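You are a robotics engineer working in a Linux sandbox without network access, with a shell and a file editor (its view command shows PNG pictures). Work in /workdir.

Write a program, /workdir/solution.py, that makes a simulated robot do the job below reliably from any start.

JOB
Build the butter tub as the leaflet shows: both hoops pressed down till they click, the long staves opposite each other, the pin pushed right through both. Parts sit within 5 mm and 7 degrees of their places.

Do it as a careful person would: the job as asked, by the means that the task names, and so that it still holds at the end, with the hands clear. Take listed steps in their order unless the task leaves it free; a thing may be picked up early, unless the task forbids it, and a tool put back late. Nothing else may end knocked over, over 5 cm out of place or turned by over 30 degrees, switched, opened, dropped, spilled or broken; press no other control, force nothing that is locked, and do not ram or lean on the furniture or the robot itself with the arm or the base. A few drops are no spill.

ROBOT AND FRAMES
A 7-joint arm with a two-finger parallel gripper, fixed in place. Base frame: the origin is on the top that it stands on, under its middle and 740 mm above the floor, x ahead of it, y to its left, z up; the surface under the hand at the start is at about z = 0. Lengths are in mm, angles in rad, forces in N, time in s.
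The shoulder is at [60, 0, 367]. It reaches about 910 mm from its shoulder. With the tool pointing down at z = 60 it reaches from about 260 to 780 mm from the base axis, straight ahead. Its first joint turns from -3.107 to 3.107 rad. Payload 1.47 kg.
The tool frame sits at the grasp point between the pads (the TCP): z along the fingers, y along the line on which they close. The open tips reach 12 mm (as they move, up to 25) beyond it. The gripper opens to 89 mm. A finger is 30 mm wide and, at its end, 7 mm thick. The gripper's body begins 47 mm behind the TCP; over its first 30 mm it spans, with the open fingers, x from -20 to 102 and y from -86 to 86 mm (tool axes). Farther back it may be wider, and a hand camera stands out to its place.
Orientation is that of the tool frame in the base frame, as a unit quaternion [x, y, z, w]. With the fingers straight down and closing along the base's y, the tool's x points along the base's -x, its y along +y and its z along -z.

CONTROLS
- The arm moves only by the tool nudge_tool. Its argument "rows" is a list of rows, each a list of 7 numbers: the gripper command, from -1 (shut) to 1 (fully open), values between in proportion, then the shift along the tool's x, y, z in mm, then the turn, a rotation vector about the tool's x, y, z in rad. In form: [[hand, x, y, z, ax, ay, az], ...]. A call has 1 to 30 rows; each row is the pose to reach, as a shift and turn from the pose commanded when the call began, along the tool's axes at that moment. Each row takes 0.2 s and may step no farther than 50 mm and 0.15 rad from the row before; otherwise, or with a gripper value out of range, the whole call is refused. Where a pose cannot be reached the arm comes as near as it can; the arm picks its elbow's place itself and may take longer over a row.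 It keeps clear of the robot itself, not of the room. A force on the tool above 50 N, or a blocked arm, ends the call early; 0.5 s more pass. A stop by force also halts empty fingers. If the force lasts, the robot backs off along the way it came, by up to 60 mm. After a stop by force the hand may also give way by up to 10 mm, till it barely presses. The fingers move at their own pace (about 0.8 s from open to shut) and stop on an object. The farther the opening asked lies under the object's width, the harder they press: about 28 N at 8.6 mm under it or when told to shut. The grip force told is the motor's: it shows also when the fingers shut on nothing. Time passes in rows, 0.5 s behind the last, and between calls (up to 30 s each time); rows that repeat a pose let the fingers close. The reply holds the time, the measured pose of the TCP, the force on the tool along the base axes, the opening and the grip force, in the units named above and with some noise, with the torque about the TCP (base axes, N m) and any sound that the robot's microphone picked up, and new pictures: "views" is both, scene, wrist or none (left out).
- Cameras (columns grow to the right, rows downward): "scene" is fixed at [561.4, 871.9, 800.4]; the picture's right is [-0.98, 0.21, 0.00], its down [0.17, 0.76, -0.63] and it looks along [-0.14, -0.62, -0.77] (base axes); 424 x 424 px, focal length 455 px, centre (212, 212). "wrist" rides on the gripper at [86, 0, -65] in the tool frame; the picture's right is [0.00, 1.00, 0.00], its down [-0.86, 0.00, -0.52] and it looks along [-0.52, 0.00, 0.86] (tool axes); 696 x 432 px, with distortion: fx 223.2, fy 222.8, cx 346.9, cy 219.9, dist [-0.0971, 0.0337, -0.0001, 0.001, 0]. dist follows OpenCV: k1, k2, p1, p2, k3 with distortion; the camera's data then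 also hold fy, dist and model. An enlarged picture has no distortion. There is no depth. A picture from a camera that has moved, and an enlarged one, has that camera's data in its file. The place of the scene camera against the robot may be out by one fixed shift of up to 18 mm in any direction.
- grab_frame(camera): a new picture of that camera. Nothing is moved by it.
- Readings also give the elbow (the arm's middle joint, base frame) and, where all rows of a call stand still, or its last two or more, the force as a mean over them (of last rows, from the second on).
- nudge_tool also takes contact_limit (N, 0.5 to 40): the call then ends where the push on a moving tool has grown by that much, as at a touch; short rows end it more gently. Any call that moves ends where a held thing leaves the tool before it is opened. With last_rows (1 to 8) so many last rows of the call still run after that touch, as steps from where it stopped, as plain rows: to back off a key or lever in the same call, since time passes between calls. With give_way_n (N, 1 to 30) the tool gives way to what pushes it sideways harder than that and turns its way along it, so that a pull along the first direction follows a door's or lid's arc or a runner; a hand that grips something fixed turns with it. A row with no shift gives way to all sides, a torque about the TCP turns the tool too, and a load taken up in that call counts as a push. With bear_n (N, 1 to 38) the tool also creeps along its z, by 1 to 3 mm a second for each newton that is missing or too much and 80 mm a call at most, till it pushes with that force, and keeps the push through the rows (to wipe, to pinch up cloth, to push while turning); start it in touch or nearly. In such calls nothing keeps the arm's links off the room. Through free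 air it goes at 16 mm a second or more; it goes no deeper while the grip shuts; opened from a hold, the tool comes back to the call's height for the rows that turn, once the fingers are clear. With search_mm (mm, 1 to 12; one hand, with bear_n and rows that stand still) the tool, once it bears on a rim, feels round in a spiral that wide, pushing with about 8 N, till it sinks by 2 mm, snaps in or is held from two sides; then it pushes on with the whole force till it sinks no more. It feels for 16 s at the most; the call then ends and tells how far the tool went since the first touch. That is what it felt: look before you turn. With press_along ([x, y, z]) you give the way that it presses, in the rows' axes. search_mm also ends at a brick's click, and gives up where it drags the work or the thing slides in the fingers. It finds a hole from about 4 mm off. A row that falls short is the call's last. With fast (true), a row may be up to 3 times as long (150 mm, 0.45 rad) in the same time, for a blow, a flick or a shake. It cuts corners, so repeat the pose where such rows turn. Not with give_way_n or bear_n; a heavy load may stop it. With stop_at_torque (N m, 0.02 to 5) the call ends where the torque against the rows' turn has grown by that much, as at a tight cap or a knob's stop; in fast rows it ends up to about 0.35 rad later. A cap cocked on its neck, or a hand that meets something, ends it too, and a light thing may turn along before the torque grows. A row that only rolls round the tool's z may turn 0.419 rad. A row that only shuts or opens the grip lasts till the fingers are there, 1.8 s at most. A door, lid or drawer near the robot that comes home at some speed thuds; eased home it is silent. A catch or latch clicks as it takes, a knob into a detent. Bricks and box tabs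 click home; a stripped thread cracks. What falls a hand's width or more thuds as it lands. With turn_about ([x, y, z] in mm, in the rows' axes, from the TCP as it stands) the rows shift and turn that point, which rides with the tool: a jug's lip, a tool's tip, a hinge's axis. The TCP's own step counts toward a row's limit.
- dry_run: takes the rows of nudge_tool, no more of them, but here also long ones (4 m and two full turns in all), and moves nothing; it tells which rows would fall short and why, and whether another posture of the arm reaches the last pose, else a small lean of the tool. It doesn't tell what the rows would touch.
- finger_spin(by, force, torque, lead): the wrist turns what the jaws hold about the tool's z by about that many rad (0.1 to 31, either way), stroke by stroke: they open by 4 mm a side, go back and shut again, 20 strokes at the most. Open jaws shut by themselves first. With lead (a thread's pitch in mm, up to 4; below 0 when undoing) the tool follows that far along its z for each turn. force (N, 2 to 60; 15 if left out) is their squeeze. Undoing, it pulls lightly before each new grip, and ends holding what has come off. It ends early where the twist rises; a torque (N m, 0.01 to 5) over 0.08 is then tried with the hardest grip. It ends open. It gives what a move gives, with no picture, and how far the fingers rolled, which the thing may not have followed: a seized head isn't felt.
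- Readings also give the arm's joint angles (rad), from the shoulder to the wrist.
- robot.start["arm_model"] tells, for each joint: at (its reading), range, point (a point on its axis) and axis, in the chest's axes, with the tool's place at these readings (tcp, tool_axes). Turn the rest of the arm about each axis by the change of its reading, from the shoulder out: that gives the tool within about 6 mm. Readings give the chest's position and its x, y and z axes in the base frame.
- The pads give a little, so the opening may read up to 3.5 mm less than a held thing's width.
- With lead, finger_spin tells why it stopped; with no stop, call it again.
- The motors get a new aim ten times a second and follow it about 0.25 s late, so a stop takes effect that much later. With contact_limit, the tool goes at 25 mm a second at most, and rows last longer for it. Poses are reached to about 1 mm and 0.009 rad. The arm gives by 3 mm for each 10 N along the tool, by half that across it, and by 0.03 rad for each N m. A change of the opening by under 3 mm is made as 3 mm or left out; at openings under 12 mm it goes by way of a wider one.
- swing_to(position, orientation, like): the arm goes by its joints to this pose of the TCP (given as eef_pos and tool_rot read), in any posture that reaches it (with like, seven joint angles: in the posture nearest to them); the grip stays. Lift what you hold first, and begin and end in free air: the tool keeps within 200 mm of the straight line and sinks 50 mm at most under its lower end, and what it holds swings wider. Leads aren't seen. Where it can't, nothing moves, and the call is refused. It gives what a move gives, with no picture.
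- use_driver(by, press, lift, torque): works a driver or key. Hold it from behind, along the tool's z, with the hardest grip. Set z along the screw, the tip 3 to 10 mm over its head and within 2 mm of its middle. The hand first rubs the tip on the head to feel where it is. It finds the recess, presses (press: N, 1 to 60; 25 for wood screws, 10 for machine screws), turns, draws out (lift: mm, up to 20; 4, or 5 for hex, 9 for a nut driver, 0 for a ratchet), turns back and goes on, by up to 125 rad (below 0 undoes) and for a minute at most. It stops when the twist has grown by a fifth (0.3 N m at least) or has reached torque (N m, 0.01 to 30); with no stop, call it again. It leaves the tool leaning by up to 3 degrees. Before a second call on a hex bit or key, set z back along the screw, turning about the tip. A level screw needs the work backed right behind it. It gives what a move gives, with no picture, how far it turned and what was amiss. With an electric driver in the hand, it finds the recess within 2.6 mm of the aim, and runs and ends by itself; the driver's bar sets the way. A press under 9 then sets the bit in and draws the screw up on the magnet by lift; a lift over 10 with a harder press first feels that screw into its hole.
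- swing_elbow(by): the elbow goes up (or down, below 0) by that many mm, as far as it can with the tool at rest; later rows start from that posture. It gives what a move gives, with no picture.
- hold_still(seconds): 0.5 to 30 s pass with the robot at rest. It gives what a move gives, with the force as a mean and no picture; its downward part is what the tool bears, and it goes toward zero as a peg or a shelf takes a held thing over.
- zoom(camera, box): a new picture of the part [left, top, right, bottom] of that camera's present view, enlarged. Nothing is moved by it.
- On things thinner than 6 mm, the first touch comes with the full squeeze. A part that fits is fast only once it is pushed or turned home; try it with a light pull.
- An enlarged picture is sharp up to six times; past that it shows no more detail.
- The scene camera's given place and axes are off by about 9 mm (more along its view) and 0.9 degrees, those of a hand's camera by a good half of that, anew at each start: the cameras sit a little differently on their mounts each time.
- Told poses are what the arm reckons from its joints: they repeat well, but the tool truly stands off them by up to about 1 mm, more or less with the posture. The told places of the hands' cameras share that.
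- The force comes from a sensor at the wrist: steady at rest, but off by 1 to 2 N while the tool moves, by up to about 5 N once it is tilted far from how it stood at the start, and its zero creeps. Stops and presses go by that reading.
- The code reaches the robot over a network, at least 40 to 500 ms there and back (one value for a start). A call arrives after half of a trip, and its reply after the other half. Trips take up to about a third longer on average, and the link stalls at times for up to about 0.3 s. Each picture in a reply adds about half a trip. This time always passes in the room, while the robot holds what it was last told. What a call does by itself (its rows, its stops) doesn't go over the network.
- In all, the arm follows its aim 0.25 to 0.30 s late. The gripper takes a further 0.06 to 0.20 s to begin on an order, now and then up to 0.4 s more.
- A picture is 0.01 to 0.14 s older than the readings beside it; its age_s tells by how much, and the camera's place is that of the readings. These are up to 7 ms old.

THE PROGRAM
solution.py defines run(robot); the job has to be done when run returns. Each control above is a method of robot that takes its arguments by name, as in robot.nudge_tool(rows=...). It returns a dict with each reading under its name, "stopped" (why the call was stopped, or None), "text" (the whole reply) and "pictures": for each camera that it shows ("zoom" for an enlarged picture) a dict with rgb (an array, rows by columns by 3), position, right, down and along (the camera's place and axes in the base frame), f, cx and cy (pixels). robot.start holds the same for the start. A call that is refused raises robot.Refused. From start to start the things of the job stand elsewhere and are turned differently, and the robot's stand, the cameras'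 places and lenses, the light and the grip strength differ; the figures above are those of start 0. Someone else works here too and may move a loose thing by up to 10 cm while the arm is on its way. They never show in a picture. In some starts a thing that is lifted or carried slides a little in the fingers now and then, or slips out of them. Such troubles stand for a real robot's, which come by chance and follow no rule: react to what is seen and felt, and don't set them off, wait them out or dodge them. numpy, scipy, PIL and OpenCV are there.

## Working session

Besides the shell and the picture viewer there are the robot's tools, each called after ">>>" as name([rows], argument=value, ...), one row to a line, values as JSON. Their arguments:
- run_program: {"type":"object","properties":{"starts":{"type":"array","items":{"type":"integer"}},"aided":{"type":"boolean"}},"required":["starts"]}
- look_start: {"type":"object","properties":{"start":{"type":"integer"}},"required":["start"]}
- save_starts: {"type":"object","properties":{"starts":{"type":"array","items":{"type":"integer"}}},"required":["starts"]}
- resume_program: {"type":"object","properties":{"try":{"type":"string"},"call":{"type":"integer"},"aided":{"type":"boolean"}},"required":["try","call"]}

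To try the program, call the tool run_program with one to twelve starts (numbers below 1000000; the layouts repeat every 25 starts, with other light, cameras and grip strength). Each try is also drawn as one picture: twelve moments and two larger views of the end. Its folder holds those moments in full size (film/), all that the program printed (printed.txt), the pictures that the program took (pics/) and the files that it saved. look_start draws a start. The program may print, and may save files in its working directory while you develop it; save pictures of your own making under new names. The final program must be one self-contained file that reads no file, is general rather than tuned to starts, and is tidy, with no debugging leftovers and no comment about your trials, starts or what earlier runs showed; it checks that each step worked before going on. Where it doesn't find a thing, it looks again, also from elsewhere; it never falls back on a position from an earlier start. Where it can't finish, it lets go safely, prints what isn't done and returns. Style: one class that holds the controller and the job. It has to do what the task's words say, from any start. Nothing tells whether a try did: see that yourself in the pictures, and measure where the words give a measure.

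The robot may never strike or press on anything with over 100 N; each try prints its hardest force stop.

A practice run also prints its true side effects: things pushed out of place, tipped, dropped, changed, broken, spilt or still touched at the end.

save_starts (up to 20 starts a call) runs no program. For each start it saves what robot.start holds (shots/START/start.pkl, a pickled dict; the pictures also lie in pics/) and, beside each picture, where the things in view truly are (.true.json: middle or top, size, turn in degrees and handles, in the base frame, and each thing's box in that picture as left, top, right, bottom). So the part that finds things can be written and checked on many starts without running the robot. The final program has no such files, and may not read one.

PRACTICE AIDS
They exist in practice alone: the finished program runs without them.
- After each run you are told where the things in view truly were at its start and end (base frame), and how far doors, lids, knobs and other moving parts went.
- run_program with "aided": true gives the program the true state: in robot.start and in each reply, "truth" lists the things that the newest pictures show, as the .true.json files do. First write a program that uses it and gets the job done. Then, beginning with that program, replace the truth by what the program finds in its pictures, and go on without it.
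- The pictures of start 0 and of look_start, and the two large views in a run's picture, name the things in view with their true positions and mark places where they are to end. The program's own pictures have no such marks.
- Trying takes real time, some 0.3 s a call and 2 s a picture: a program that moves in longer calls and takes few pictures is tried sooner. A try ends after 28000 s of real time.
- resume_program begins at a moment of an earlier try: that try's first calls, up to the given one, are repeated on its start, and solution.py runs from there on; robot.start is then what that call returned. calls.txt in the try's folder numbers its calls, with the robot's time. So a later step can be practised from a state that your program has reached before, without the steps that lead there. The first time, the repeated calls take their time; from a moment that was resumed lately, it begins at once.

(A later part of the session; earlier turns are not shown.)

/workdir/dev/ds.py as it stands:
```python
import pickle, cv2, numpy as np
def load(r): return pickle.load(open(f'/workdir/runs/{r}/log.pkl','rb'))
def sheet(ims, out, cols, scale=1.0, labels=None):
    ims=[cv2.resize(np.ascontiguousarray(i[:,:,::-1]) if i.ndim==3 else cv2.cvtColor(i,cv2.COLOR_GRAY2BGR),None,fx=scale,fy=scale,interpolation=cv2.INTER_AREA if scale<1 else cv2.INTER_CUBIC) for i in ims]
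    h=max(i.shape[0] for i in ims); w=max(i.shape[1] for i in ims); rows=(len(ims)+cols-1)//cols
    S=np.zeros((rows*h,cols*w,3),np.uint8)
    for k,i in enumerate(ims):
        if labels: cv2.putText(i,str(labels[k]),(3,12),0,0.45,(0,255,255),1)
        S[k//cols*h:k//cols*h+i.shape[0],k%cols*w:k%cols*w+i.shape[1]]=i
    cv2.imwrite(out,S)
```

```bash
cd /workdir/dev/src; cat f_job.py z_dev.py y_drop.py z_data.py; cat ../lab2.py
```

```text
    # ------------------------------------------------------------ handling

    def take(self, thing, grasp, opening):
        """Grips the thing at a tool pose given in its own frame, looking at it on the way down."""
        def target():
            return within_reach(level(thing.pose @ shift(*place(grasp))) @ moved_to(grasp, np.zeros(3)))
        clear = thing.height + 32 - grasp[2, 3]
        self.grip(opening)
        self.travel(raised(target(), clear + 55))
        self.track(thing)
        self.move(raised(target(), clear))
        self.track(thing)
        self.settle(raised(target(), clear))
        if self.touch(target(), step=8):
            raise Setback(f"the fingers met something on the way to the {thing.name}")
        self.grip(0)
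        if abs(self.opening - thing.width) > 2:
            raise Setback(f"the fingers did not close on the {thing.name}")
        self.held = inv(self.tool) @ thing.pose
        self.holding, self.origin, self.slid = thing, thing.pose, False
        self.centre_in_pads(inv(grasp))

    def centre_in_pads(self, nominal):
        """The pads square the thing up; only its place and pitch between them are its own."""
        change = self.held @ inv(nominal)
        self.held = shift(change[0, 3], 0, change[2, 3]) @ turn(y=rotation_vector(change)[1]) @ nominal
        self.holding.pose = self.tool @ self.held

    def aim(self, goal):
        """The tool pose that puts the held thing at the goal."""
        return goal @ inv(self.held)

    def carry(self, goal, height):
        """Takes the held thing over to the goal, with its origin at this height on the way."""
        self.travel(self.aim(goal), height + self.tool[2, 3] - self.holding.pose[2, 3])
        self.check_hold()

    def lower(self, goal, force=4.0, beyond=3.0):
        """Sets the held thing down; gives how far above the goal it came to rest."""
        self.touch(self.aim(raised(goal, -beyond)), force)
        return self.holding.pose[2, 3] - goal[2, 3]

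    def release(self, goal, margin=10.0, rise=70.0):
        thing, self.holding = self.holding, None
        thing.pose = goal
        self.grip(self.opening + margin)
        self.move(raised(self.tool, rise))

    def lift(self, by):
        self.move(raised(self.tool, 26), step=8)
        outline, out = apply(self.holding.pose, self.holding.edges[:, :3]), way(bearing(self.holding.pose))
        clear = next(d for d in range(0, 400, 5) if plate_gap(outline * (1, 1, 0) + d * out).min() > 12)
        if clear:
            self.move(shift(*clear * out) @ self.tool, step=15)
        self.move(raised(self.tool, by - 26))
        self.check_hold()

    # ------------------------------------------------------------ the job

    def set_hoop(self, hoop):
        self.find(hoop)
        options = []
        for a in np.radians(np.arange(0, 360, 30)):
            for roll in (QUARTER, -QUARTER):
                grasp = shift(hoop.wall, 0, hoop.height + (9 if hoop is self.wide else 15)) @ turn(z=roll) @ DOWN
                pose = moved_to(self.tub @ turn(z=a), place(hoop.pose))
                for b in (0, -0.8, 0.8):
                    goal = self.tub @ turn(z=QUARTER + b) @ shift(z=hoop.seat)
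                    cost = 10 * abs(wrap(a - 1)) + 5 * abs(b) + 30 * max(0, -(inv(self.tub) @ goal @ grasp)[0, 0])
                    options.append((cost, [pose @ grasp, goal @ grasp], (pose, grasp, goal)))
        hoop.pose, grasp, goal = self.choose(options)
        self.take(hoop, grasp, 36)
        self.held = inv(grasp)
        self.lift(90)
        top = 30 if hoop is self.wide else 154
        self.carry(at_height(goal, top + 35), 200)
        goal = self.sight_tub() @ goal
        self.settle(self.aim(at_height(goal, top + 6)), place(self.held))
        proud = self.lower(goal, beyond=1.0 if hoop is self.wide else -9)
        self.note('hoop proud', proud)
        if proud > (3 if hoop is self.wide else 15):
            raise Setback(f"the {hoop.name} caught on the way down")
        self.release(goal, 8)
        self.inspect(hoop, (2, 2, 1, 0.01, 0.01, 0))
        self.built.append(hoop)

    def pin_options(self, along, goals, reaches=(0,)):
        """Ways to take the pin at this place along it, as deep as there is room, and bring it to one of the goals."""
        lowest = min((pose @ shift(along))[2, 3] for pose in (self.pin.pose, *goals))
        point = shift(along, 0, max(8 if along > 70 else 12, 26 - lowest))
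        grasps = [point @ turn(z=roll) @ DOWN for roll in ((0,) if along > 70 else (0, np.pi))]
        return [(8 * rank + 3 * k, [self.pin.pose @ grasp] + [goal @ shift(out) @ grasp for out in reaches], (grasp, goal))
                for rank, goal in enumerate(goals) for k, grasp in enumerate(grasps)]

    def take_pin(self, options):
        grasp, goal = self.choose(options)
        self.pin.width = 16.3 if grasp[0, 3] > 70 else 7.1
        self.take(self.pin, grasp, 32)
        self.lift(50)
        return goal

    def park_pin(self):
        """Lays the pin on its rest or, if no one posture of the arm suits both that and the tub, on the table."""
        self.find(self.pin)
        height = max(125, self.pin.pose[2, 3] + 65)
        if self.rest_is_handy():
            ends = sorted((self.rest.pose @ turn(z=a) for a in (0, np.pi)), key=lambda end: -end[:3, 0] @ self.tub[:3, 0])
            goal = self.take_pin(self.pin_options(0, [end @ PIN_ON_REST for end in ends]))
            on_rest = inv(self.rest.pose) @ goal
            self.carry(raised(goal, 50), height)
            self.track(self.rest)
            goal = self.rest.pose @ on_rest
        else:
            goal = self.free_spot() @ PIN_ON_TABLE
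            self.take_pin([option for along in (0, 80) for option in self.pin_options(along, [goal])])
            self.carry(raised(goal, 45), height)
        self.lay_pin(goal)

    def lay_pin(self, goal):
        self.settle(self.aim(raised(goal, 15)))
        self.lower(goal, 2, 8)
        self.release(goal, 12, 60)
        self.inspect(self.pin, (3, 3, 0, 0, 0, 0.03))

    def rest_is_handy(self):
        if self.rest.pose is None:
            self.find(self.rest)
        return max(min(radius(self.tub), radius(self.rest.pose)) - 290, 525 - radius(self.rest.pose)) > 0

    def fetch_pin(self, *plan):
        """Takes the pin for the plan, by way of a better place if no one posture suits both ends."""
        self.find(self.pin)
        if self.easiest(self.pin_options(*plan))[0] > 70:
            self.park_pin()
            self.find(self.pin)
        return self.take_pin(self.pin_options(*plan))

    def click_wide(self):
        """The pin, laid across the hoop, brings the fingertips' push to both its sides."""
        across = shift(15, 0, self.wide.seat + self.wide.height + 4)
        goal = self.fetch_pin(-15, [self.tub @ turn(z=a) @ across for a in (0.5, -0.5, 1.2)])
        self.carry(raised(goal, 35), 125)
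        self.lay_pin(goal)
        self.grip(0)
        middle = self.pin.pose @ shift((inv(self.pin.pose) @ self.tub)[0, 3])
        self.settle(moved_to(level(self.tool) @ DOWN, place(middle) + 31.5 * UP))
        if not self.press():
            raise Setback("the wide hoop did not click")
        self.pin.pose, self.wide.pose = raised(self.pin.pose, -1.4), at_height(self.wide.pose, 12)

    def set_stave(self, angle):
        goal = self.tub @ turn(z=angle) @ shift(STAVE_RADIUS, 0, 16)
        length = 138 if abs(np.sin(angle)) < 0.1 else 100
        if self.stand_in_doubt:
            self.find(self.stand)
        options = []
        for stave in self.stock:
            if stave.height == length:
                for roll in (QUARTER, -QUARTER):
                    grasp = shift(0, 0, 94 if length == 100 else 125) @ turn(z=roll) @ DOWN
                    if length == 138:
                        grasp = shift(-1.5) @ grasp
                    cost = -0.1 * radius(stave.pose) * (np.sign(radius(goal) - radius(self.tub)) if length == 138 else 1)
                    options.append((cost, [stave.pose @ grasp, goal @ grasp], (stave, grasp)))
        stave, grasp = self.choose(options)
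        stave.width = 13.0 if length == 100 else 10.0
        self.stand_in_doubt = True
        self.take(stave, grasp, 27)
        self.stand_in_doubt = False
        self.stock.remove(stave)
        self.lift(135)
        self.carry(goal @ shift(12, 0, 165), 185)
        if self.touch(self.aim(goal @ shift(12, 0, 36)), step=10):
            raise Setback("the stave met something on the way down")
        goal = self.sight_tub() @ goal
        self.check_hold()
        self.settle(self.aim(goal @ shift(5, 0, 32)), place(self.held))
        self.settle(self.aim(goal @ shift(-0.5, 0, 29)), place(self.held))
        proud = self.lower(goal, 5, 4)
        if proud > 1.5:
            self.note('first', proud, self.reply['wrist_force'])
            self.check_hold()
            proud = self.lower(goal, 10, 5)
        self.note('stave proud', proud, self.reply['wrist_force'])
        if proud > 12:
            raise Setback("the stave caught on the way down")
        self.release(goal, 11, 215 - self.tool[2, 3])
        self.built.append(stave)
        self.inspect(stave)

    def click_narrow(self):
        """One finger presses on the near rim, the other on the pin, whose head lies on the far rim."""
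        across = shift(0.8, 0, 121.3) @ turn(y=-0.021)
        goal = self.fetch_pin(0, [self.tub @ turn(z=a * QUARTER) @ across for a in (1, 0.5, 1.5, -0.5)])
        self.carry(raised(goal, 65), 186)
        goal = self.sight_tub() @ goal
        bar = goal @ inv(across)
        self.lay_pin(goal)
        self.note('pin on narrow', (inv(bar) @ self.pin.pose)[:3, 3])
        if not -1.7 < (inv(bar) @ self.pin.pose)[0, 3] < 3.5:
            raise Setback("the pin does not lie well across the hoop")
        options = []
        for side in (1, -1):
            finger = bar @ turn(z=0.366 * side) @ shift(-69.1, 0, 114.4) @ turn(z=-0.106 * side)
            for roll in (QUARTER, -QUARTER):
                pose = finger @ turn(y=-np.radians(7.3)) @ shift(47.9, 0, 12) @ turn(z=roll) @ DOWN
                options.append((0, [pose], (pose, -finger[:3, 1])))
        pose, axis = self.choose(options)
        self.travel(raised(pose, 55), 200)
        self.grip(89)
        self.move(raised(pose, 12))
        self.settle(raised(pose, 4), (0, 0, 12))
        if not self.press(axis):
            raise Setback("the narrow hoop did not click")
        self.narrow.pose = at_height(self.narrow.pose, 93.5)

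    def draw_lid_nearer(self):
        """Slides a distant lid in under the fingertips, which rest on its top beside the cleats."""
        outward = shift(*place(self.lid.pose)) @ turn(z=bearing(self.lid.pose))
        sides = [self.lid.pose @ shift(x) for x in (36, -36)]
        start = moved_to(outward @ turn(z=-QUARTER) @ DOWN, place(min(sides, key=radius)) + 41 * UP)
        start = moved_to(self.lid.pose @ turn(z=QUARTER) @ DOWN, place(start))
        if abs(wrap(heading(start) - bearing(start))) > QUARTER:
            start = start @ turn(z=np.pi)
        self.choose([(0, [start], None)])
        self.grip(0)
        self.travel(within_reach(raised(start, 50)))
        self.track(self.lid)
        self.touch(raised(within_reach(start), -6), 3)
        pull = way(bearing(start)) * (680 - radius(self.lid.pose))
        self.line(shift(*pull) @ self.tool, 6, bear_n=7, press_along=(-self.tool[2, :3]).tolist())
        self.note('drag', self.reply['wrist_force'])
        self.move(raised(self.tool, 60))
        self.lid.pose = shift(*pull) @ self.lid.pose
        self.find(self.lid)

    def set_lid(self):
        self.find(self.lid)
        if radius(self.lid.pose) > 705:
            self.draw_lid_nearer()
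        options = []
        for roll in (QUARTER, -QUARTER):
            grasp = shift(z=44) @ turn(z=roll) @ DOWN
            for goal in (self.tub @ shift(z=110), self.tub @ shift(z=110) @ turn(z=np.pi)):
                options.append((0, [self.lid.pose @ grasp, goal @ grasp], (grasp, goal)))
        grasp, goal = self.choose(options)
        self.take(self.lid, grasp, 36)
        self.lift(70)
        self.carry(raised(goal, 75), 190)
        goal = self.sight_tub() @ goal
        self.settle(self.aim(raised(goal, 48)), place(self.held))
        proud = self.lower(goal)
        self.note('lid proud', proud)
        if proud > 3:
            raise Setback("the lid caught on the way down")
        self.release(goal, 16)
        self.inspect(self.lid)
        self.built.append(self.lid)

    def pin_line(self):
        """Where the pin belongs, from the holes of the long staves as they stand."""
        view, holes = self.look(assembly(self.lid, *self.built[1:3])), []
        for stave in self.built[1:3]:
            pose, share = locate([view], stave, (1, 2, 0, 0.005, 0.005, 0.02))
            self.note('ear', stave, pose, share)
            holes.append(apply(pose if share > 0.4 else stave.pose, HOLE_HEIGHT * UP))
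        return shift(*np.mean(holes, axis=0)) @ turn(z=np.arctan2(*(holes[0] - holes[1])[1::-1])) @ shift(0.5)

    def set_pin(self):
        goal = self.fetch_pin(82, [self.line_of_holes], (0, 175))
        self.carry(goal @ shift(178), 190)
        if self.slid:
            raise Setback("the pin has slid too far to be aimed")
        tip = apply(self.held, np.array([-94.5, 0, 0]))
        self.settle(self.aim(goal @ shift(166)), tip)
        for out in (135, 50, 0):
            if self.touch(self.aim(goal @ shift(out)), 4):
                break
        short = (inv(goal) @ self.pin.pose)[0, 3]
        self.note('pin short', short, self.reply['wrist_force'])
        if short > 4:
            self.move(self.aim(goal @ shift(178)), step=10)
            raise Setback("the pin caught on the way in")
        self.release(goal, 14)
        self.inspect(self.pin)

    def put_back(self):
        """Returns the held thing to where it was taken from."""
        thing = self.holding
        self.move(raised(self.tool, 12), step=6)
        self.carry(raised(self.origin, 60), 190)
        self.settle(self.aim(raised(self.origin, 25)))
        self.lower(self.origin)
        self.release(self.origin, 12, thing.height + 40)
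        if thing in self.staves:
            self.stock.append(thing)

    def recover(self):
        if self.holding:
            self.put_back()
        else:
            self.grip(max(self.opening, 20))
            self.move(raised(self.tool, 70))

    def attempt(self, step, *arguments):
        for tries_left in (2, 1, 0):
            try:
                return step(*arguments)
            except (Setback, self.robot.Refused) as setback:
                print(setback)
                if not tries_left:
                    raise
                self.recover()

    def build(self):
        self.survey()
        self.stand_in_doubt = False
        self.attempt(self.set_hoop, self.wide)
        self.attempt(self.click_wide)
        self.attempt(self.park_pin)
        for angle in (0, 180, 90, 45, 135, -90, -45, -135):
            self.attempt(self.set_stave, np.radians(angle))
        self.attempt(self.set_hoop, self.narrow)
        self.attempt(self.click_narrow)
        self.attempt(self.park_pin)
        self.attempt(self.set_lid)
        self.line_of_holes = self.pin_line()
        self.attempt(self.set_pin)


import pickle, traceback, builtins, time
np.set_printoptions(precision=1, suppress=True, linewidth=170)
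LINES = []
def print(*a): LINES.append(' '.join(map(str, a)))
class Dev(TubBuilder):
    def __init__(self, robot):
        self.log = []; self.truth = []; self.calls = 0
        super().__init__(robot)
    def true_of(self, thing, pose):
        ts = sorted([t for t in self.truth if t['name'] == thing.name], key=lambda t: norm((t['centre'] - place(pose))[:2]))
        if not ts: return ''
        t = ts[0]; mid = np.array([-1.0, 0, thing.height / 2]) if thing.name.endswith('stave') else np.array([0, 0, 0 if thing is self.pin else getattr(thing, 'height', 24) / 2])
        e = pose[:3, :3].T @ (apply(pose, mid) - t['centre'])
        return f"err {e} tilt {np.degrees(np.arccos(min(1, pose[2, 2]))):.0f}/{t['tilt']}" + (' BAD' if norm(e) > 3 else '')
    def note(self, *a):
        if a[0] == 'look':
            view, reply, thing = a[1:]; self.truth = reply.get('truth', []); p = dict(reply['pictures']['zoom'])
            p['rgb'] = cv2.imencode('.png', p['rgb'])[1]
            self.log.append(dict(name=thing and thing.name, index=self.parts.index(thing) if thing in self.parts else None, pic=p, truth=self.truth, tool=self.tool, opening=self.opening, mount=self.mount,
                poses=[p.pose for p in self.parts], held=self.held if self.holding else None, tub=self.tub, joints=self.joints, kind=traceback.extract_stack()[-3].name, clock=self.reply['clock']))
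            return
        if len(a) > 2 and isinstance(a[1], Part):
            thing, pose = a[1:3]; d = inv(thing.pose) @ pose
            a = (a[0], thing.name, 'd', place(d), np.degrees(rotation_vector(d)), *[round(float(x), 2) for x in a[3:]], self.true_of(thing, pose))
        print(f'  [{len(self.log) - 1} t{self.reply["clock"]:.0f}]', *[round(float(x), 2) if isinstance(x, float) else x for x in a])
    def read(self, reply):
        super().read(reply)
        for l in reply['text'].split('\n'):
            if l.startswith(('heard', 'out of')) or l.startswith('stopped') and 'as was asked' not in l: print('   !!', l[:200], place(self.tool), self.joints, self.opening)
    def recover(self):
        if 'slipped' in LINES[-1]:
            print('SLIP', self.tool[:3, 3], 'in tub', (inv(self.tub) @ self.tool)[:3, 3]); self.read(self.robot.hold_still(seconds=2.0))
            raise Setback('slip')
        super().recover()
    def set_wrist(self, f):
        super().set_wrist(f); print('  wrist', f, self.joints)
    def check_hold(self):
        was = self.held; slid = super().check_hold()
        if slid: d = self.held @ inv(was); print('EVENT slide', self.holding.name, place(d), np.degrees(rotation_vector(d))[1].round())
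        return slid
def run(robot):
    b = Dev(robot)
    try: b.build(); print('DONE', b.reply['clock'])
    except Setback as e:
        print('FAILED', e); b.look(); print('TRUTH', [(t['name'], (inv(b.tub) @ shift(*t['centre']))[:3, 3].round().tolist(), t['tilt']) for t in robot.grab_frame(camera='scene').get('truth', []) + b.truth] if b.tub is not None else '')
    except Exception: print('CRASH', traceback.format_exc())
    pickle.dump(dict(start={k: v for k, v in robot.start.items()}, log=b.log), open('log.pkl', 'wb'))
    open('log.txt', 'w').write('\n'.join(LINES) + '\n'); builtins.print([l[:60] for l in LINES if l.startswith(('FAIL', 'DONE', 'CRASH'))])

class Dropper(Dev):
    """Test only: lets go in mid-carry."""
    armed = None; rng = None
    def send(self, poses, **options):
        if self.holding and self.armed is not None and not options and self.holding.pose[2, 3] > self.origin[2, 3] + 25:
            if self.armed < len(poses):
                k, self.armed = self.armed, None; thing = self.holding
                steps = [inv(self.tool) @ p for p in poses[:k + 2]][:30]
                rows = [[self.hand if i < k else -0.3, *map(float, place(s)), *map(float, rotation_vector(s))] for i, s in enumerate(steps)]
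                self.read(self.robot.nudge_tool(rows=rows)); self.holding = None; self.grip(0)
                print('INJECT', thing.name, (inv(self.tub) @ thing.pose)[:3, 3]); self.lost = thing
                raise Setback(f'the {thing.name} slipped out')
            self.armed -= len(poses)
        return super().send(poses, **options)
class Data(Dropper):
    def drop(self, step, *a, rows=(2, 20)):
        self.armed = int(self.rng.integers(*rows)); self.lost = None
        try: step(*a)
        except Setback as e:
            print(e)
            if self.holding: self.recover()
        self.armed = None
        if self.lost:
            thing = self.lost; self.move(at_height(self.tool, max(self.tool[2, 3], min(230, self.ceiling(self.tool))))); self.grip(89)
            patch = Part(thing.name, [rectangle(130, 130, 20, 50)], [], pose=shift(*thing.pose[:2, 3])); was = thing.pose; thing.pose = None
            n = len(self.log); self.look_around(patch, 10, 270)
            ts = [t for t in self.truth if t['name'] == thing.name]
            known = [p.pose for p in self.staves if p.pose is not None and p is not thing]
            ts.sort(key=lambda t: -min(norm((t['centre'] - place(p))[:2]) + 30 * (t['tilt'] > 30) for p in known) - t['tilt'])
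            print('CASE', n, thing.name, self.parts.index(thing), ts[:1]); self.log[n]['case'] = dict(index=self.parts.index(thing), was=was, truth=ts[:1])
            if ts:
                patch = Part(thing.name, [rectangle(70, 70, 0, 50)], [], pose=shift(*ts[0]['centre'])); self.look_around(patch, 10, 210)
    def build(self):
        self.rng = np.random.default_rng(int(abs(self.tool[0, 3]) * 10) + int(self.lens['f'] * 100))
        self.survey(); self.stand_in_doubt = False
        if self.rng.random() < 0.35:
            self.drop(self.set_hoop, self.wide); self.drop(self.click_wide, rows=(1, 12)); self.drop(self.set_hoop, self.narrow); self.drop(self.set_stave, 0.0); self.drop(self.set_stave, QUARTER); self.drop(self.set_lid)
            return
        self.attempt(self.set_hoop, self.wide)
        k = self.rng.integers(2, 8); j = self.rng.integers(0, 6)
        for n, angle in enumerate((0, 180, 90, 45, 135, -90, -45, -135)):
            if n == k or n == j < 2: self.drop(self.set_stave, np.radians(angle), rows=(3, 24))
            else: self.attempt(self.set_stave, np.radians(angle))
        self.drop(self.set_hoop, self.narrow); self.drop(self.set_lid); self.drop(self.click_narrow, rows=(1, 14))
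Dev = Data
from lab import *
def parts2():
    return parts()+[make_rest()]
def view2(e,P=None):
    p=dict(e['pic']); p['rgb']=cv2.imdecode(p['rgb'],1)
    v=View(p,e['tool'],e['mount']); v.rgb=p['rgb']; v.obstacles=[(make_fingers(e['opening']),e['tool'])]
    if P:
        for q,pose in zip(P,e['poses']): q.pose=pose
        v.obstacles+=[(q,q.pose) for q in P if q.pose is not None]
    return v
```

```bash
cd /workdir/runs; cat 055_start224/log.txt | cut -c1-220; echo ------; tail -60 055_start210/log.txt | cut -c1-200; ls 055_start210; ls 055_start210/film; cat ../dev/lab.py
```

```text
  [0 t6] frame merit 0.5
  wrist 0 [-0.3 -0.3  0.   2.3  0.   1.1  1.6]
  [8 t42] mount [ 0.3  0.1 -1.9] [-4.6  6.9  1.2]
  [8 t42] guess stave stand 0.18
  [8 t42] choose 7.05 0
  [9 t51] search stave stand 0.04
  [9 t51] choose 27.3 0
  [10 t55] search stave stand 0.03
  [10 t55] choose 2.95 0
  [11 t63] search stave stand 0.01
  [11 t63] choose 1.86 0
  [12 t67] search stave stand 0.31
  [12 t67] choose 33.87 -1
  wrist -1 [ 0.7  0.5 -1.4  1.8 -2.6 -1.3 -2.1]
   !! stopped in row 5: the arm was blocked (upper arm on something outside); the commanded pose is now the measured one [301.  -16.1 270.4] [ 1.3  1.  -2.   2.5 -2.3 -1.4  0.9] 88.8
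FAILED the arm met something on its way
TRUTH [('long stave', [-7.0, 348.0, 77.0], 0), ('short stave', [-97.0, 360.0, 58.0], 0), ('short stave', [-106.0, 290.0, 58.0], 0), ('short stave', [-115.0, 221.0, 58.0], 0), ('long stave', [-36.0, 139.0, 77.0], 0), ('sh
------
INJECT narrow hoop [392.3 -80.7 199.1]
the narrow hoop slipped out
  [87 t614] choose 0.38 0
CASE 88 narrow hoop 4 [{'name': 'narrow hoop', 'centre': [206.0, -472.0, 10.0], 'size': [138.0, 138.0, 19.0], 'yaw': -95.0, 'tilt': 0, 'foot_top_z': [0.0, 19.0]}]
  [90 t622] choose 3.59 0
  [93 t631] guess tub lid 0.58
  [93 t631] choose 1.38 0
   !! heard: thud, thud, thud [284.  493.4 167.6] [ 1.1  0.4  0.   1.9 -0.   0.8 -1.6] 88.8
  [94 t648] search tub lid 0
  [94 t648] choose 0.5 0
  [95 t650] search tub lid 0.13
  [95 t650] choose 1.0 0
  [96 t653] search tub lid 0.72
  [96 t653] choose 4.29 0
   !! heard: thud [172.8 508.3 171. ] [ 1.3  0.4  0.1  2.  -0.1  0.7 -1.5] 88.8
  [99 t662] confirm tub lid [0.68]
  [99 t662] choose 22.08 -1
  wrist -1 [ 1.   0.5 -1.4  1.8 -2.6 -1.3 -2.1]
  [100 t685] track tub lid d [0.1 0.2 0. ] [0. 0. 0.] 0.66 err [-0.2  0.3 -0. ] tilt 0/0
  [101 t687] track tub lid d [0.  0.2 0. ] [0.  0.  0.3] 0.59 err [-0.1  0.5 -0. ] tilt 0/0
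  [102 t698] hold tub lid d [-0.  -0.6  1.9] [0. 0. 0.] 0.78 0.78 0.81 err [1.1 0.  2.3] tilt 0/0
   !! heard: thud [308.6 253.4 190.2] [ 1.9  1.1 -1.6  2.2 -2.  -1.3  0.4] 30.9
INJECT tub lid [-324.2   38.3  149. ]
the tub lid slipped out
  [102 t708] choose 14.92 0
  wrist 0 [-0.  -0.3  0.   2.3  0.   1.1  1.6]
CASE 103 tub lid 5 [{'name': 'tub lid', 'centre': [296.0, 290.0, 41.0], 'size': [118.0, 132.0, 34.0], 'yaw': 60.0, 'tilt': 3, 'foot_top_z': [20.0, 62.0]}]
  [105 t738] choose 3.71 0
  [108 t749] guess locking pin 0.29
  [108 t749] choose 24.7 0
  [109 t767] search locking pin 0.22
  [109 t767] choose 5.71 0
  [112 t782] confirm locking pin [0.38, 0.19]
  [112 t782] choose 1.79 0
  [113 t789] search locking pin 0.21
  [113 t789] choose 92.42 -1
  wrist -1 [ 1.   0.5 -1.4  1.8 -2.6 -1.3 -2.1]
  [116 t824] confirm locking pin [0.32, 0.25]
  [116 t824] choose 21.73 0
  wrist 0 [-0.  -0.3  0.   2.3  0.   1.1  1.6]
  [117 t852] search locking pin 0.26
  [117 t852] choose 31.71 0
  [120 t866] confirm locking pin [0.18, 0.2]
  [120 t866] choose 1.11 0
  [121 t872] search locking pin 0.58
  [121 t872] choose 0.96 0
  [124 t887] confirm locking pin [0.47, 0.72]
  [124 t887] choose 30.01 1
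  wrist 1 [-1.   0.5  1.4  1.8  2.6 -1.3 -1. ]
  [125 t910] track locking pin d [ 0.1 -0.4  0. ] [ 0.  0. -0.] 0.72 err [ 0.7 -0.4  0.2] tilt 0/0
  [126 t912] track locking pin d [ 0.2 -0.2  0. ] [ 0.   0.  -0.2] 0.67 err [ 0.9 -0.6  0.2] tilt 0/0
  [127 t922] hold locking pin d [-0.3  0.   0.2] [0.  0.3 0.1] 0.6 0.6 0.61 err [0.6 0.2 0.4] tilt 0/1
  [128 t927] hold locking pin d [-0.4 -0.1  0.1] [-0.   0.3 -0.1] 0.6 0.6 0.61 err [-0.  -0.2  0.6] tilt 1/1
  [129 t927] tub [ 0.6 -0.6] 0.56
INJECT locking pin [  1.8   0.  136.7]
the locking pin slipped out
  [129 t935] choose 32.31 1
CASE 130 locking pin 6 [{'name': 'locking pin', 'centre': [271.0, -72.0, 120.0], 'size': [189.0, 18.0, 18.0], 'yaw': -45.0, 'tilt': 0, 'foot_top_z': [111.0, 129.0]}]
  [132 t944] choose 31.44 1
DONE 953.5
calls.txt
film
film.png
log.pkl
log.txt
pics
printed.txt
solution.py
00_0s.png
01_39s.png
02_89s.png
03_112s.png
04_163s.png
05_229s.png
06_324s.png
07_449s.png
08_628s.png
09_735s.png
10_859s.png
11_954s.png
from ds import *
import glob,time
np.set_printoptions(precision=2,suppress=True,linewidth=170)
for f in ('a_head','b_shapes','c_vision'): exec(compile(open(f'/workdir/dev/src/{f}.py').read(),f,'exec'))
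def told_mount(d):
    p=d['start']['pictures']['wrist']; T=np.eye(4); T[:3]=np.c_[p['right'],p['down'],p['along'],p['position']]
    tool=shift(*d['start']['eef_pos']); tool[:3,:3]=Rotation.from_quat(d['start']['tool_rot']).as_matrix()
    M=inv(tool)@T; M[:3,:3]=Rotation.from_matrix(M[:3,:3]).as_matrix(); return M
def flat(p):
    if 'dist' not in p: return p
    K=np.array([[p['f'],0,p['cx']-.5],[0,p['fy'],p['cy']-.5],[0,0,1]]); N=K.copy(); N[0,0]=N[1,1]=f=205
    return dict(p,rgb=cv2.undistort(p['rgb'],K,np.array(p['dist']),None,N),f=f)
def edgepic(v,rgb):
    im=(rgb*0.7).astype(np.uint8); q=v.pixels.astype(int); im[q[:,1],q[:,0]]=(255,255,255); return im
def start_mount(d):
    p=d['start']['pictures']['wrist']; R=np.c_[p['right'],p['down'],p['along']]
    return shift(*R.T@(np.array(p['position'])-d['start']['eef_pos']))
def parts():
    return [make_frame(),make_bottom(),make_stand(),make_hoop("wide hoop",68.5,72.2,28),make_hoop("narrow hoop",65.0,68.4,19),make_lid(),make_pin(),*[make_stave(138 if k in (0,3) else 100) for k in range(8)]]
def view_of(e,mount,P=None):
    p=flat(e['pic']); v=View(p,e['tool'],mount); v.rgb=p['rgb']; v.obstacles=[(make_fingers(e['opening']),e['tool'])]
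    if P:
        for q,pose in zip(P,e['poses']): q.pose=pose
        v.obstacles+=[(q,q.pose) for q in P if q.pose is not None]
    return v
def overlay(v,items,sc=1.0,box=None):
    im=cv2.resize(v.rgb,None,fx=sc,fy=sc,interpolation=cv2.INTER_CUBIC)
    for thing,pose in items:
        ed=v.in_sight(thing,pose); u=v.project(ed,pose)[0]; a=v.agreement(ed,pose,.5)
        for p,g in zip(u,a): cv2.circle(im,tuple(np.int32(((p+.5)*sc-.5)*16)),15,(0,255,0) if g>.5 else (255,0,255),-1,cv2.LINE_AA,4)
    return im
def calibrate(views,base,mount):
    sets=[]
    for v in views:
        pose,s=search(v,base,[np.eye(4)]) if 0 else locate([v],base,(10,10,6,.01,.01,.03))
        pose,s=refine([v],base,pose,np.array([5,5,5,.03,.03,.03]))
        sets.append((v,v.project(base.edges[::10],pose)[0],s))
    def misfit(x):
        out=[]
        for v,u,s in sets:
            v.pose=v.hand@mount@stepped(x[:6]); out.append(v.project(base.edges[::10],base.pose@shift(*x[6:8])@turn(z=x[8]))[0]-u)
        return np.ravel(out)
    r=least_squares(misfit,np.zeros(9),x_scale='jac'); misfit(r.x)
    base.pose=base.pose@shift(*r.x[6:8])@turn(z=r.x[8])
    return mount@stepped(r.x[:6]),r,[s for _,_,s in sets]
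def true_bottom(d):
    t=[t for e in d['log'] for t in e['truth'] if t['name']=='tub bottom'][0]; return shift(*t['centre'][:2])@turn(z=np.radians(t['yaw']))
RUNS=['046_start28','046_start49','046_start40','045_start29','040_start27','041_start30','043_start33']
MOUNTS=pickle.load(open('/workdir/dev/mounts.pkl','rb'))
def true_pose(thing,t):
    c,a=np.array(t['centre']),np.radians(t['yaw'])
    if 'hoop' in thing.name: return shift(*c[:2],t['foot_top_z'][0])
    if thing.name=='locking pin': return shift(*c)@turn(z=a)@turn(y=-.028 if c[2]<10 else -.021 if 110<c[2]<128 else 0)
    if thing.name.endswith('stave'): return shift(*c[:2],t['foot_top_z'][0])@turn(z=a-QUARTER)@shift(1.0)
    return shift(*c[:2],t['foot_top_z'][0])@turn(z=a)
def mine(thing,ts):
    ts=sorted([t for t in ts if t['name']==thing.name],key=lambda t:norm((t['centre']-place(thing.pose))[:2])); return ts[0] if ts else None
```

View /workdir/runs/055_start224/film.png

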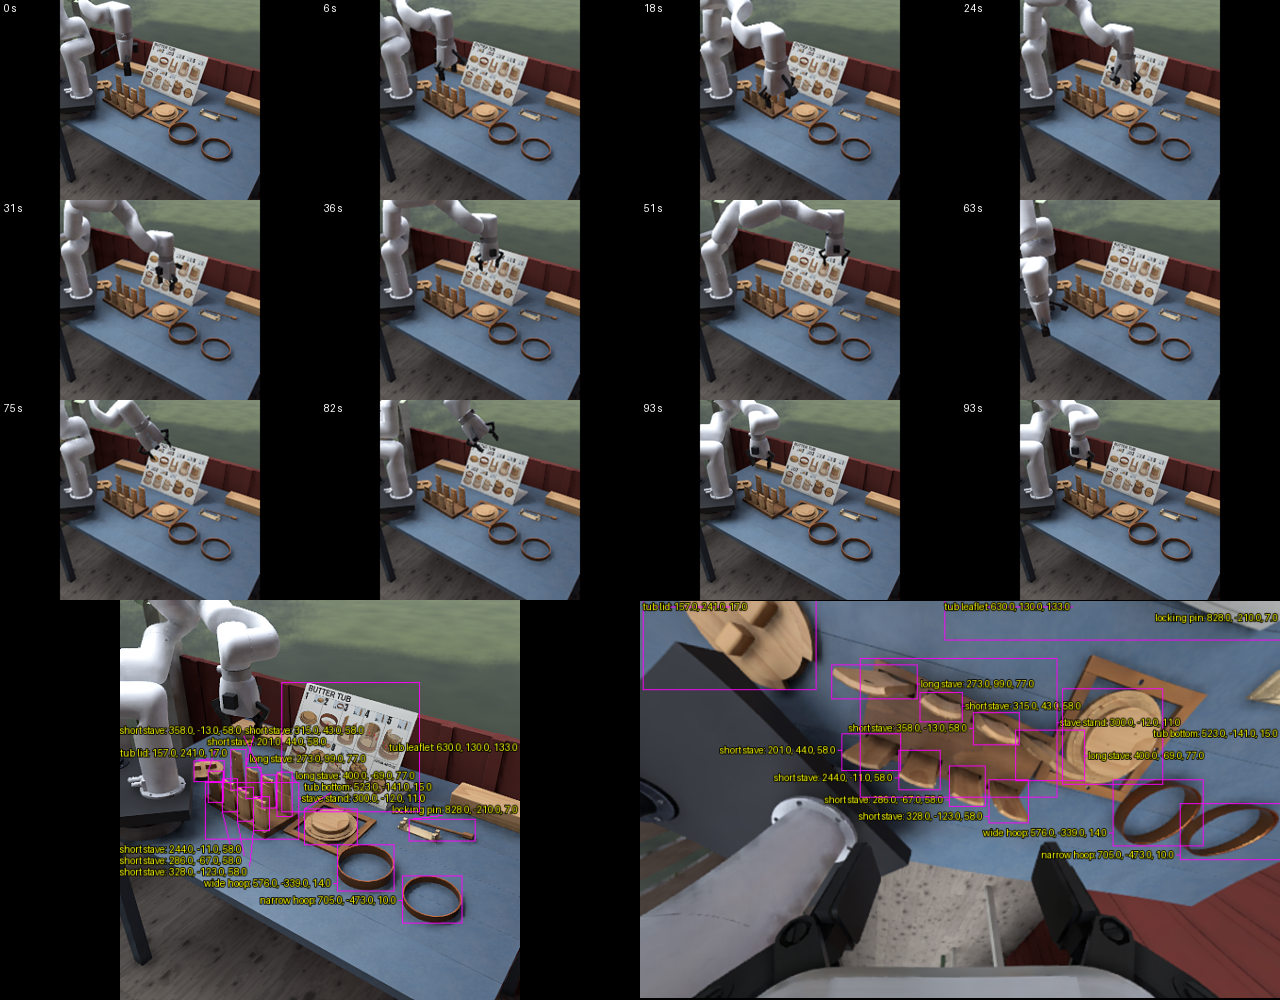

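View /workdir/runs/055_start210/film.png

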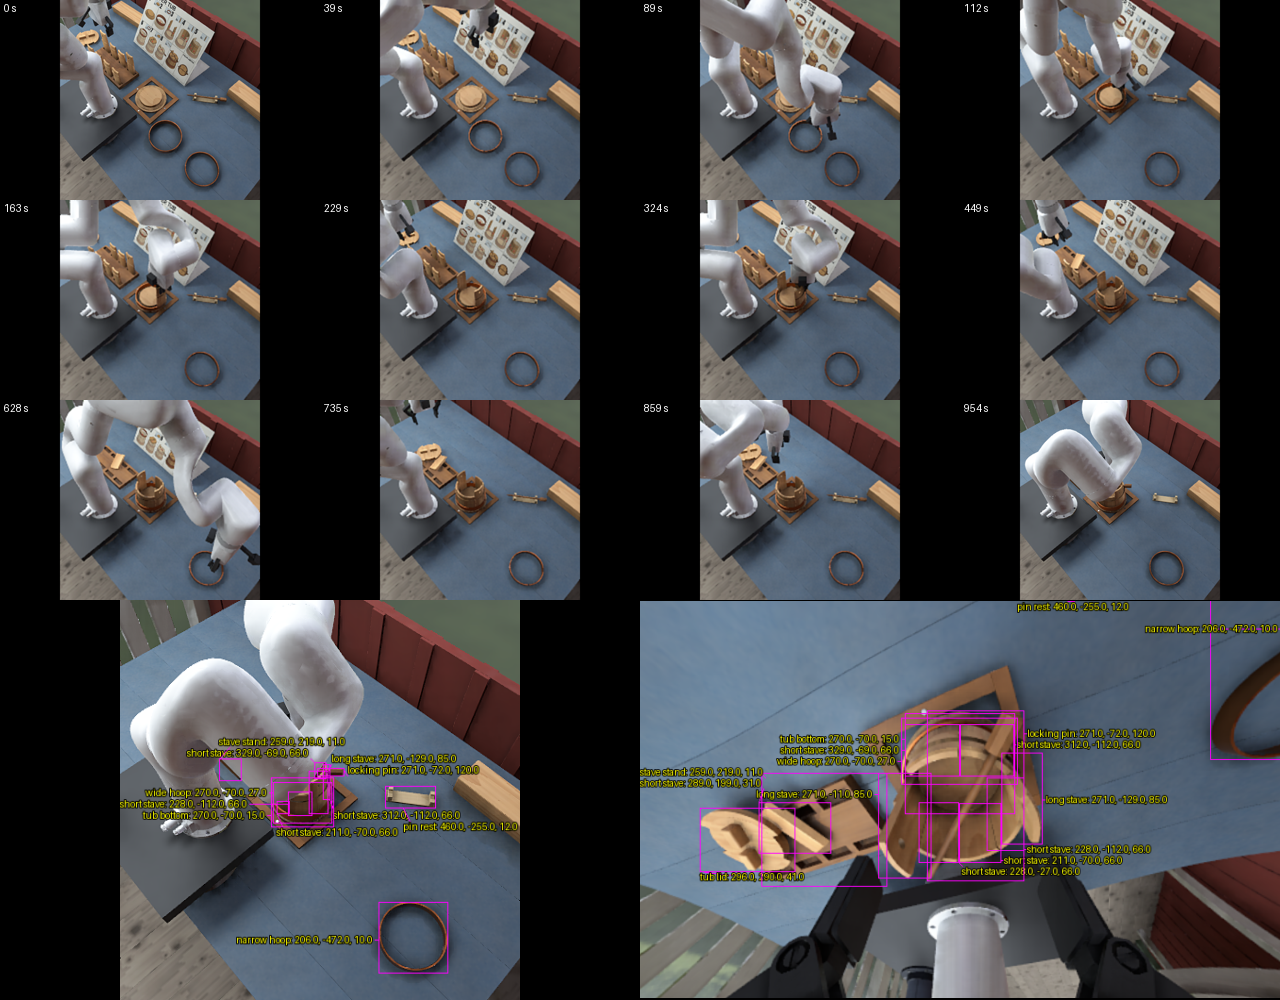

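```bash
cd /workdir; grep -H -B6 -A3 "SLIP" runs/05[0-4]*/log.txt | cut -c1-330 | sed 's/runs.//;s/.log.txt//' | grep -v "choose" | head -70; cat dev/lay.py; ls shots | tr '\n' ' '
```

```text
052_start105-  [15 t77] track wide hoop d [-0.1  0.   0. ] [0. 0. 0.] 0.74 err [-0.9 -0.  -0. ] tilt 0/0
052_start105-  [16 t79] track wide hoop d [-0.2  0.1  0. ] [0. 0. 0.] 0.72 err [-1.1  0.  -0. ] tilt 0/0
052_start105-  [17 t92] hold wide hoop d [-0.2 -0.7 -0.7] [ 0.1 -0.3  0.2] 0.82 0.82 0.84 err [-1.3  0.5  0.3] tilt 0/0
052_start105-   !! heard: thud [ 282.4 -216.5  236.3] [-0.7 -0.4 -0.1  2.7 -0.   0.8  1.8] 0.0
052_start105-   !! stopped in row 4: the held thing left the tool; the commanded pose is now the measured one [ 282.4 -216.5  236.3] [-0.7 -0.4 -0.1  2.7 -0.   0.8  1.8] 0.0
052_start105-the wide hoop slipped out
052_start105:SLIP [ 282.4 -216.5  236.3] in tub [ 83.9  83.1 236.3]
052_start105-FAILED slip
052_start105-TRUTH [('long stave', [-372.0, -61.0, 77.0], 0), ('short stave', [-353.0, -150.0, 58.0], 0), ('short stave', [-284.0, -135.0, 58.0], 0), ('short stave', [-216.0, -120.0, 58.0], 0), ('long stave', [-166.0, -17.0, 77.0], 0), ('short stave', [-147.0, -105.0, 58.0], 0), ('short stave', [-303.0, -46.0, 58.0]
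--
052_start107-  [68 t460] stand share 0.64
052_start107-  [68 t460] track short stave d [-0.1  0.2  0. ] [0. 0. 0.] 0.7 err [ 0.3 -0.4 -0. ] tilt 0/0
052_start107-  [69 t472] hold short stave d [-0.2  0.1  0.3] [-0.1  0.4 -0.1] 0.66 0.66 0.67 err [0.5 0.7 0.2] tilt 0/1
052_start107-   !! heard: thud [520.  -33.3 278.8] [-0.4  0.   0.3  2.2 -0.   0.9 -0.2] 0.0
052_start107-   !! stopped in row 5: the held thing left the tool; the commanded pose is now the measured one [520.  -33.3 278.8] [-0.4  0.   0.3  2.2 -0.   0.9 -0.2] 0.0
052_start107-the short stave slipped out
052_start107:SLIP [520.  -33.3 278.8] in tub [-213.8  122.1  278.8]
052_start107-FAILED slip
052_start107-TRUTH [('long stave', [-59.0, 1.0, 85.0], 0), ('short stave', [-1.0, 60.0, 66.0], 0), ('short stave', [-304.0, 66.0, 58.0], 0), ('short stave', [-235.0, 59.0, 58.0], 0), ('long stave', [59.0, 0.0, 85.0], 0), ('short stave', [-165.0, 35.0, 57.0], 24), ('short stave', [-198.0, 99.0, 29.0], 90), ('short st
--
052_start108-  [14 t70] confirm wide hoop [0.73]
052_start108-  [15 t79] track wide hoop d [-0.1 -0.2  0. ] [ 0.  0. -0.] 0.74 err [-0.5  0.5 -0. ] tilt 0/0
052_start108-  [16 t81] track wide hoop d [-0.1 -0.6  0. ] [ 0.  0. -0.] 0.77 err [-0.5 -0.1 -0. ] tilt 0/0
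052_start108-   !! stopped in row 4: the held thing left the tool; the commanded pose is now the measured one [ 159.9 -301.5   63.1] [-1.   0.2 -0.2  2.8  0.3  0.1  1.4] 0.0
052_start108-the wide hoop slipped out
052_start108:SLIP [ 159.9 -301.5   63.1] in tub [231.   55.9  63.1]
052_start108-FAILED slip
052_start108-TRUTH [('long stave', [-353.0, -25.0, 77.0], 0), ('short stave', [-377.0, -112.0, 58.0], 0), ('short stave', [-310.0, -130.0, 58.0], 0), ('short stave', [-242.0, -148.0, 58.0], 0), ('long stave', [-151.0, -80.0, 77.0], 0), ('short stave', [-175.0, -167.0, 58.0], 0), ('short stave', [-286.0, -44.0, 58.0]
import pickle,json,numpy as np,cv2
ims=[];ws=[]
for s in range(25):
    d=pickle.load(open(f'shots/{s}/start.pkl','rb'))
    t=json.load(open(f'shots/{s}/pics/000_scene.true.json'))['things']
    t2=json.load(open(f'shots/{s}/pics/000_wrist.true.json'))['things']
    print(s,d['eef_pos'],np.round(d['pictures']['scene']['position']),d['pictures']['scene']['along'], d['pictures']['scene']['f'],d['pictures']['wrist']['f'])
    print('   ',' | '.join(f"{x['name']} {[int(v) for v in x['centre']]} {x['yaw']:.0f} {[int(v) for v in x['size']]}" for x in t if x['name'] not in('short stave','long stave')))
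    ims.append(d['pictures']['scene']['rgb']); ws.append(d['pictures']['wrist']['rgb'])
for k in range(2):
    sub=(ims+[ims[0]*0]*10)[k*12:k*12+12]
    cv2.imwrite(f'dev/sheet{k}.png',np.vstack([np.hstack(sub[i*4:i*4+4]) for i in range(3)])[:,:,::-1])
0 1 10 11 12 13 14 15 16 17 18 19 2 20 21 22 23 24 3 4 5 6 7 8 9 
```

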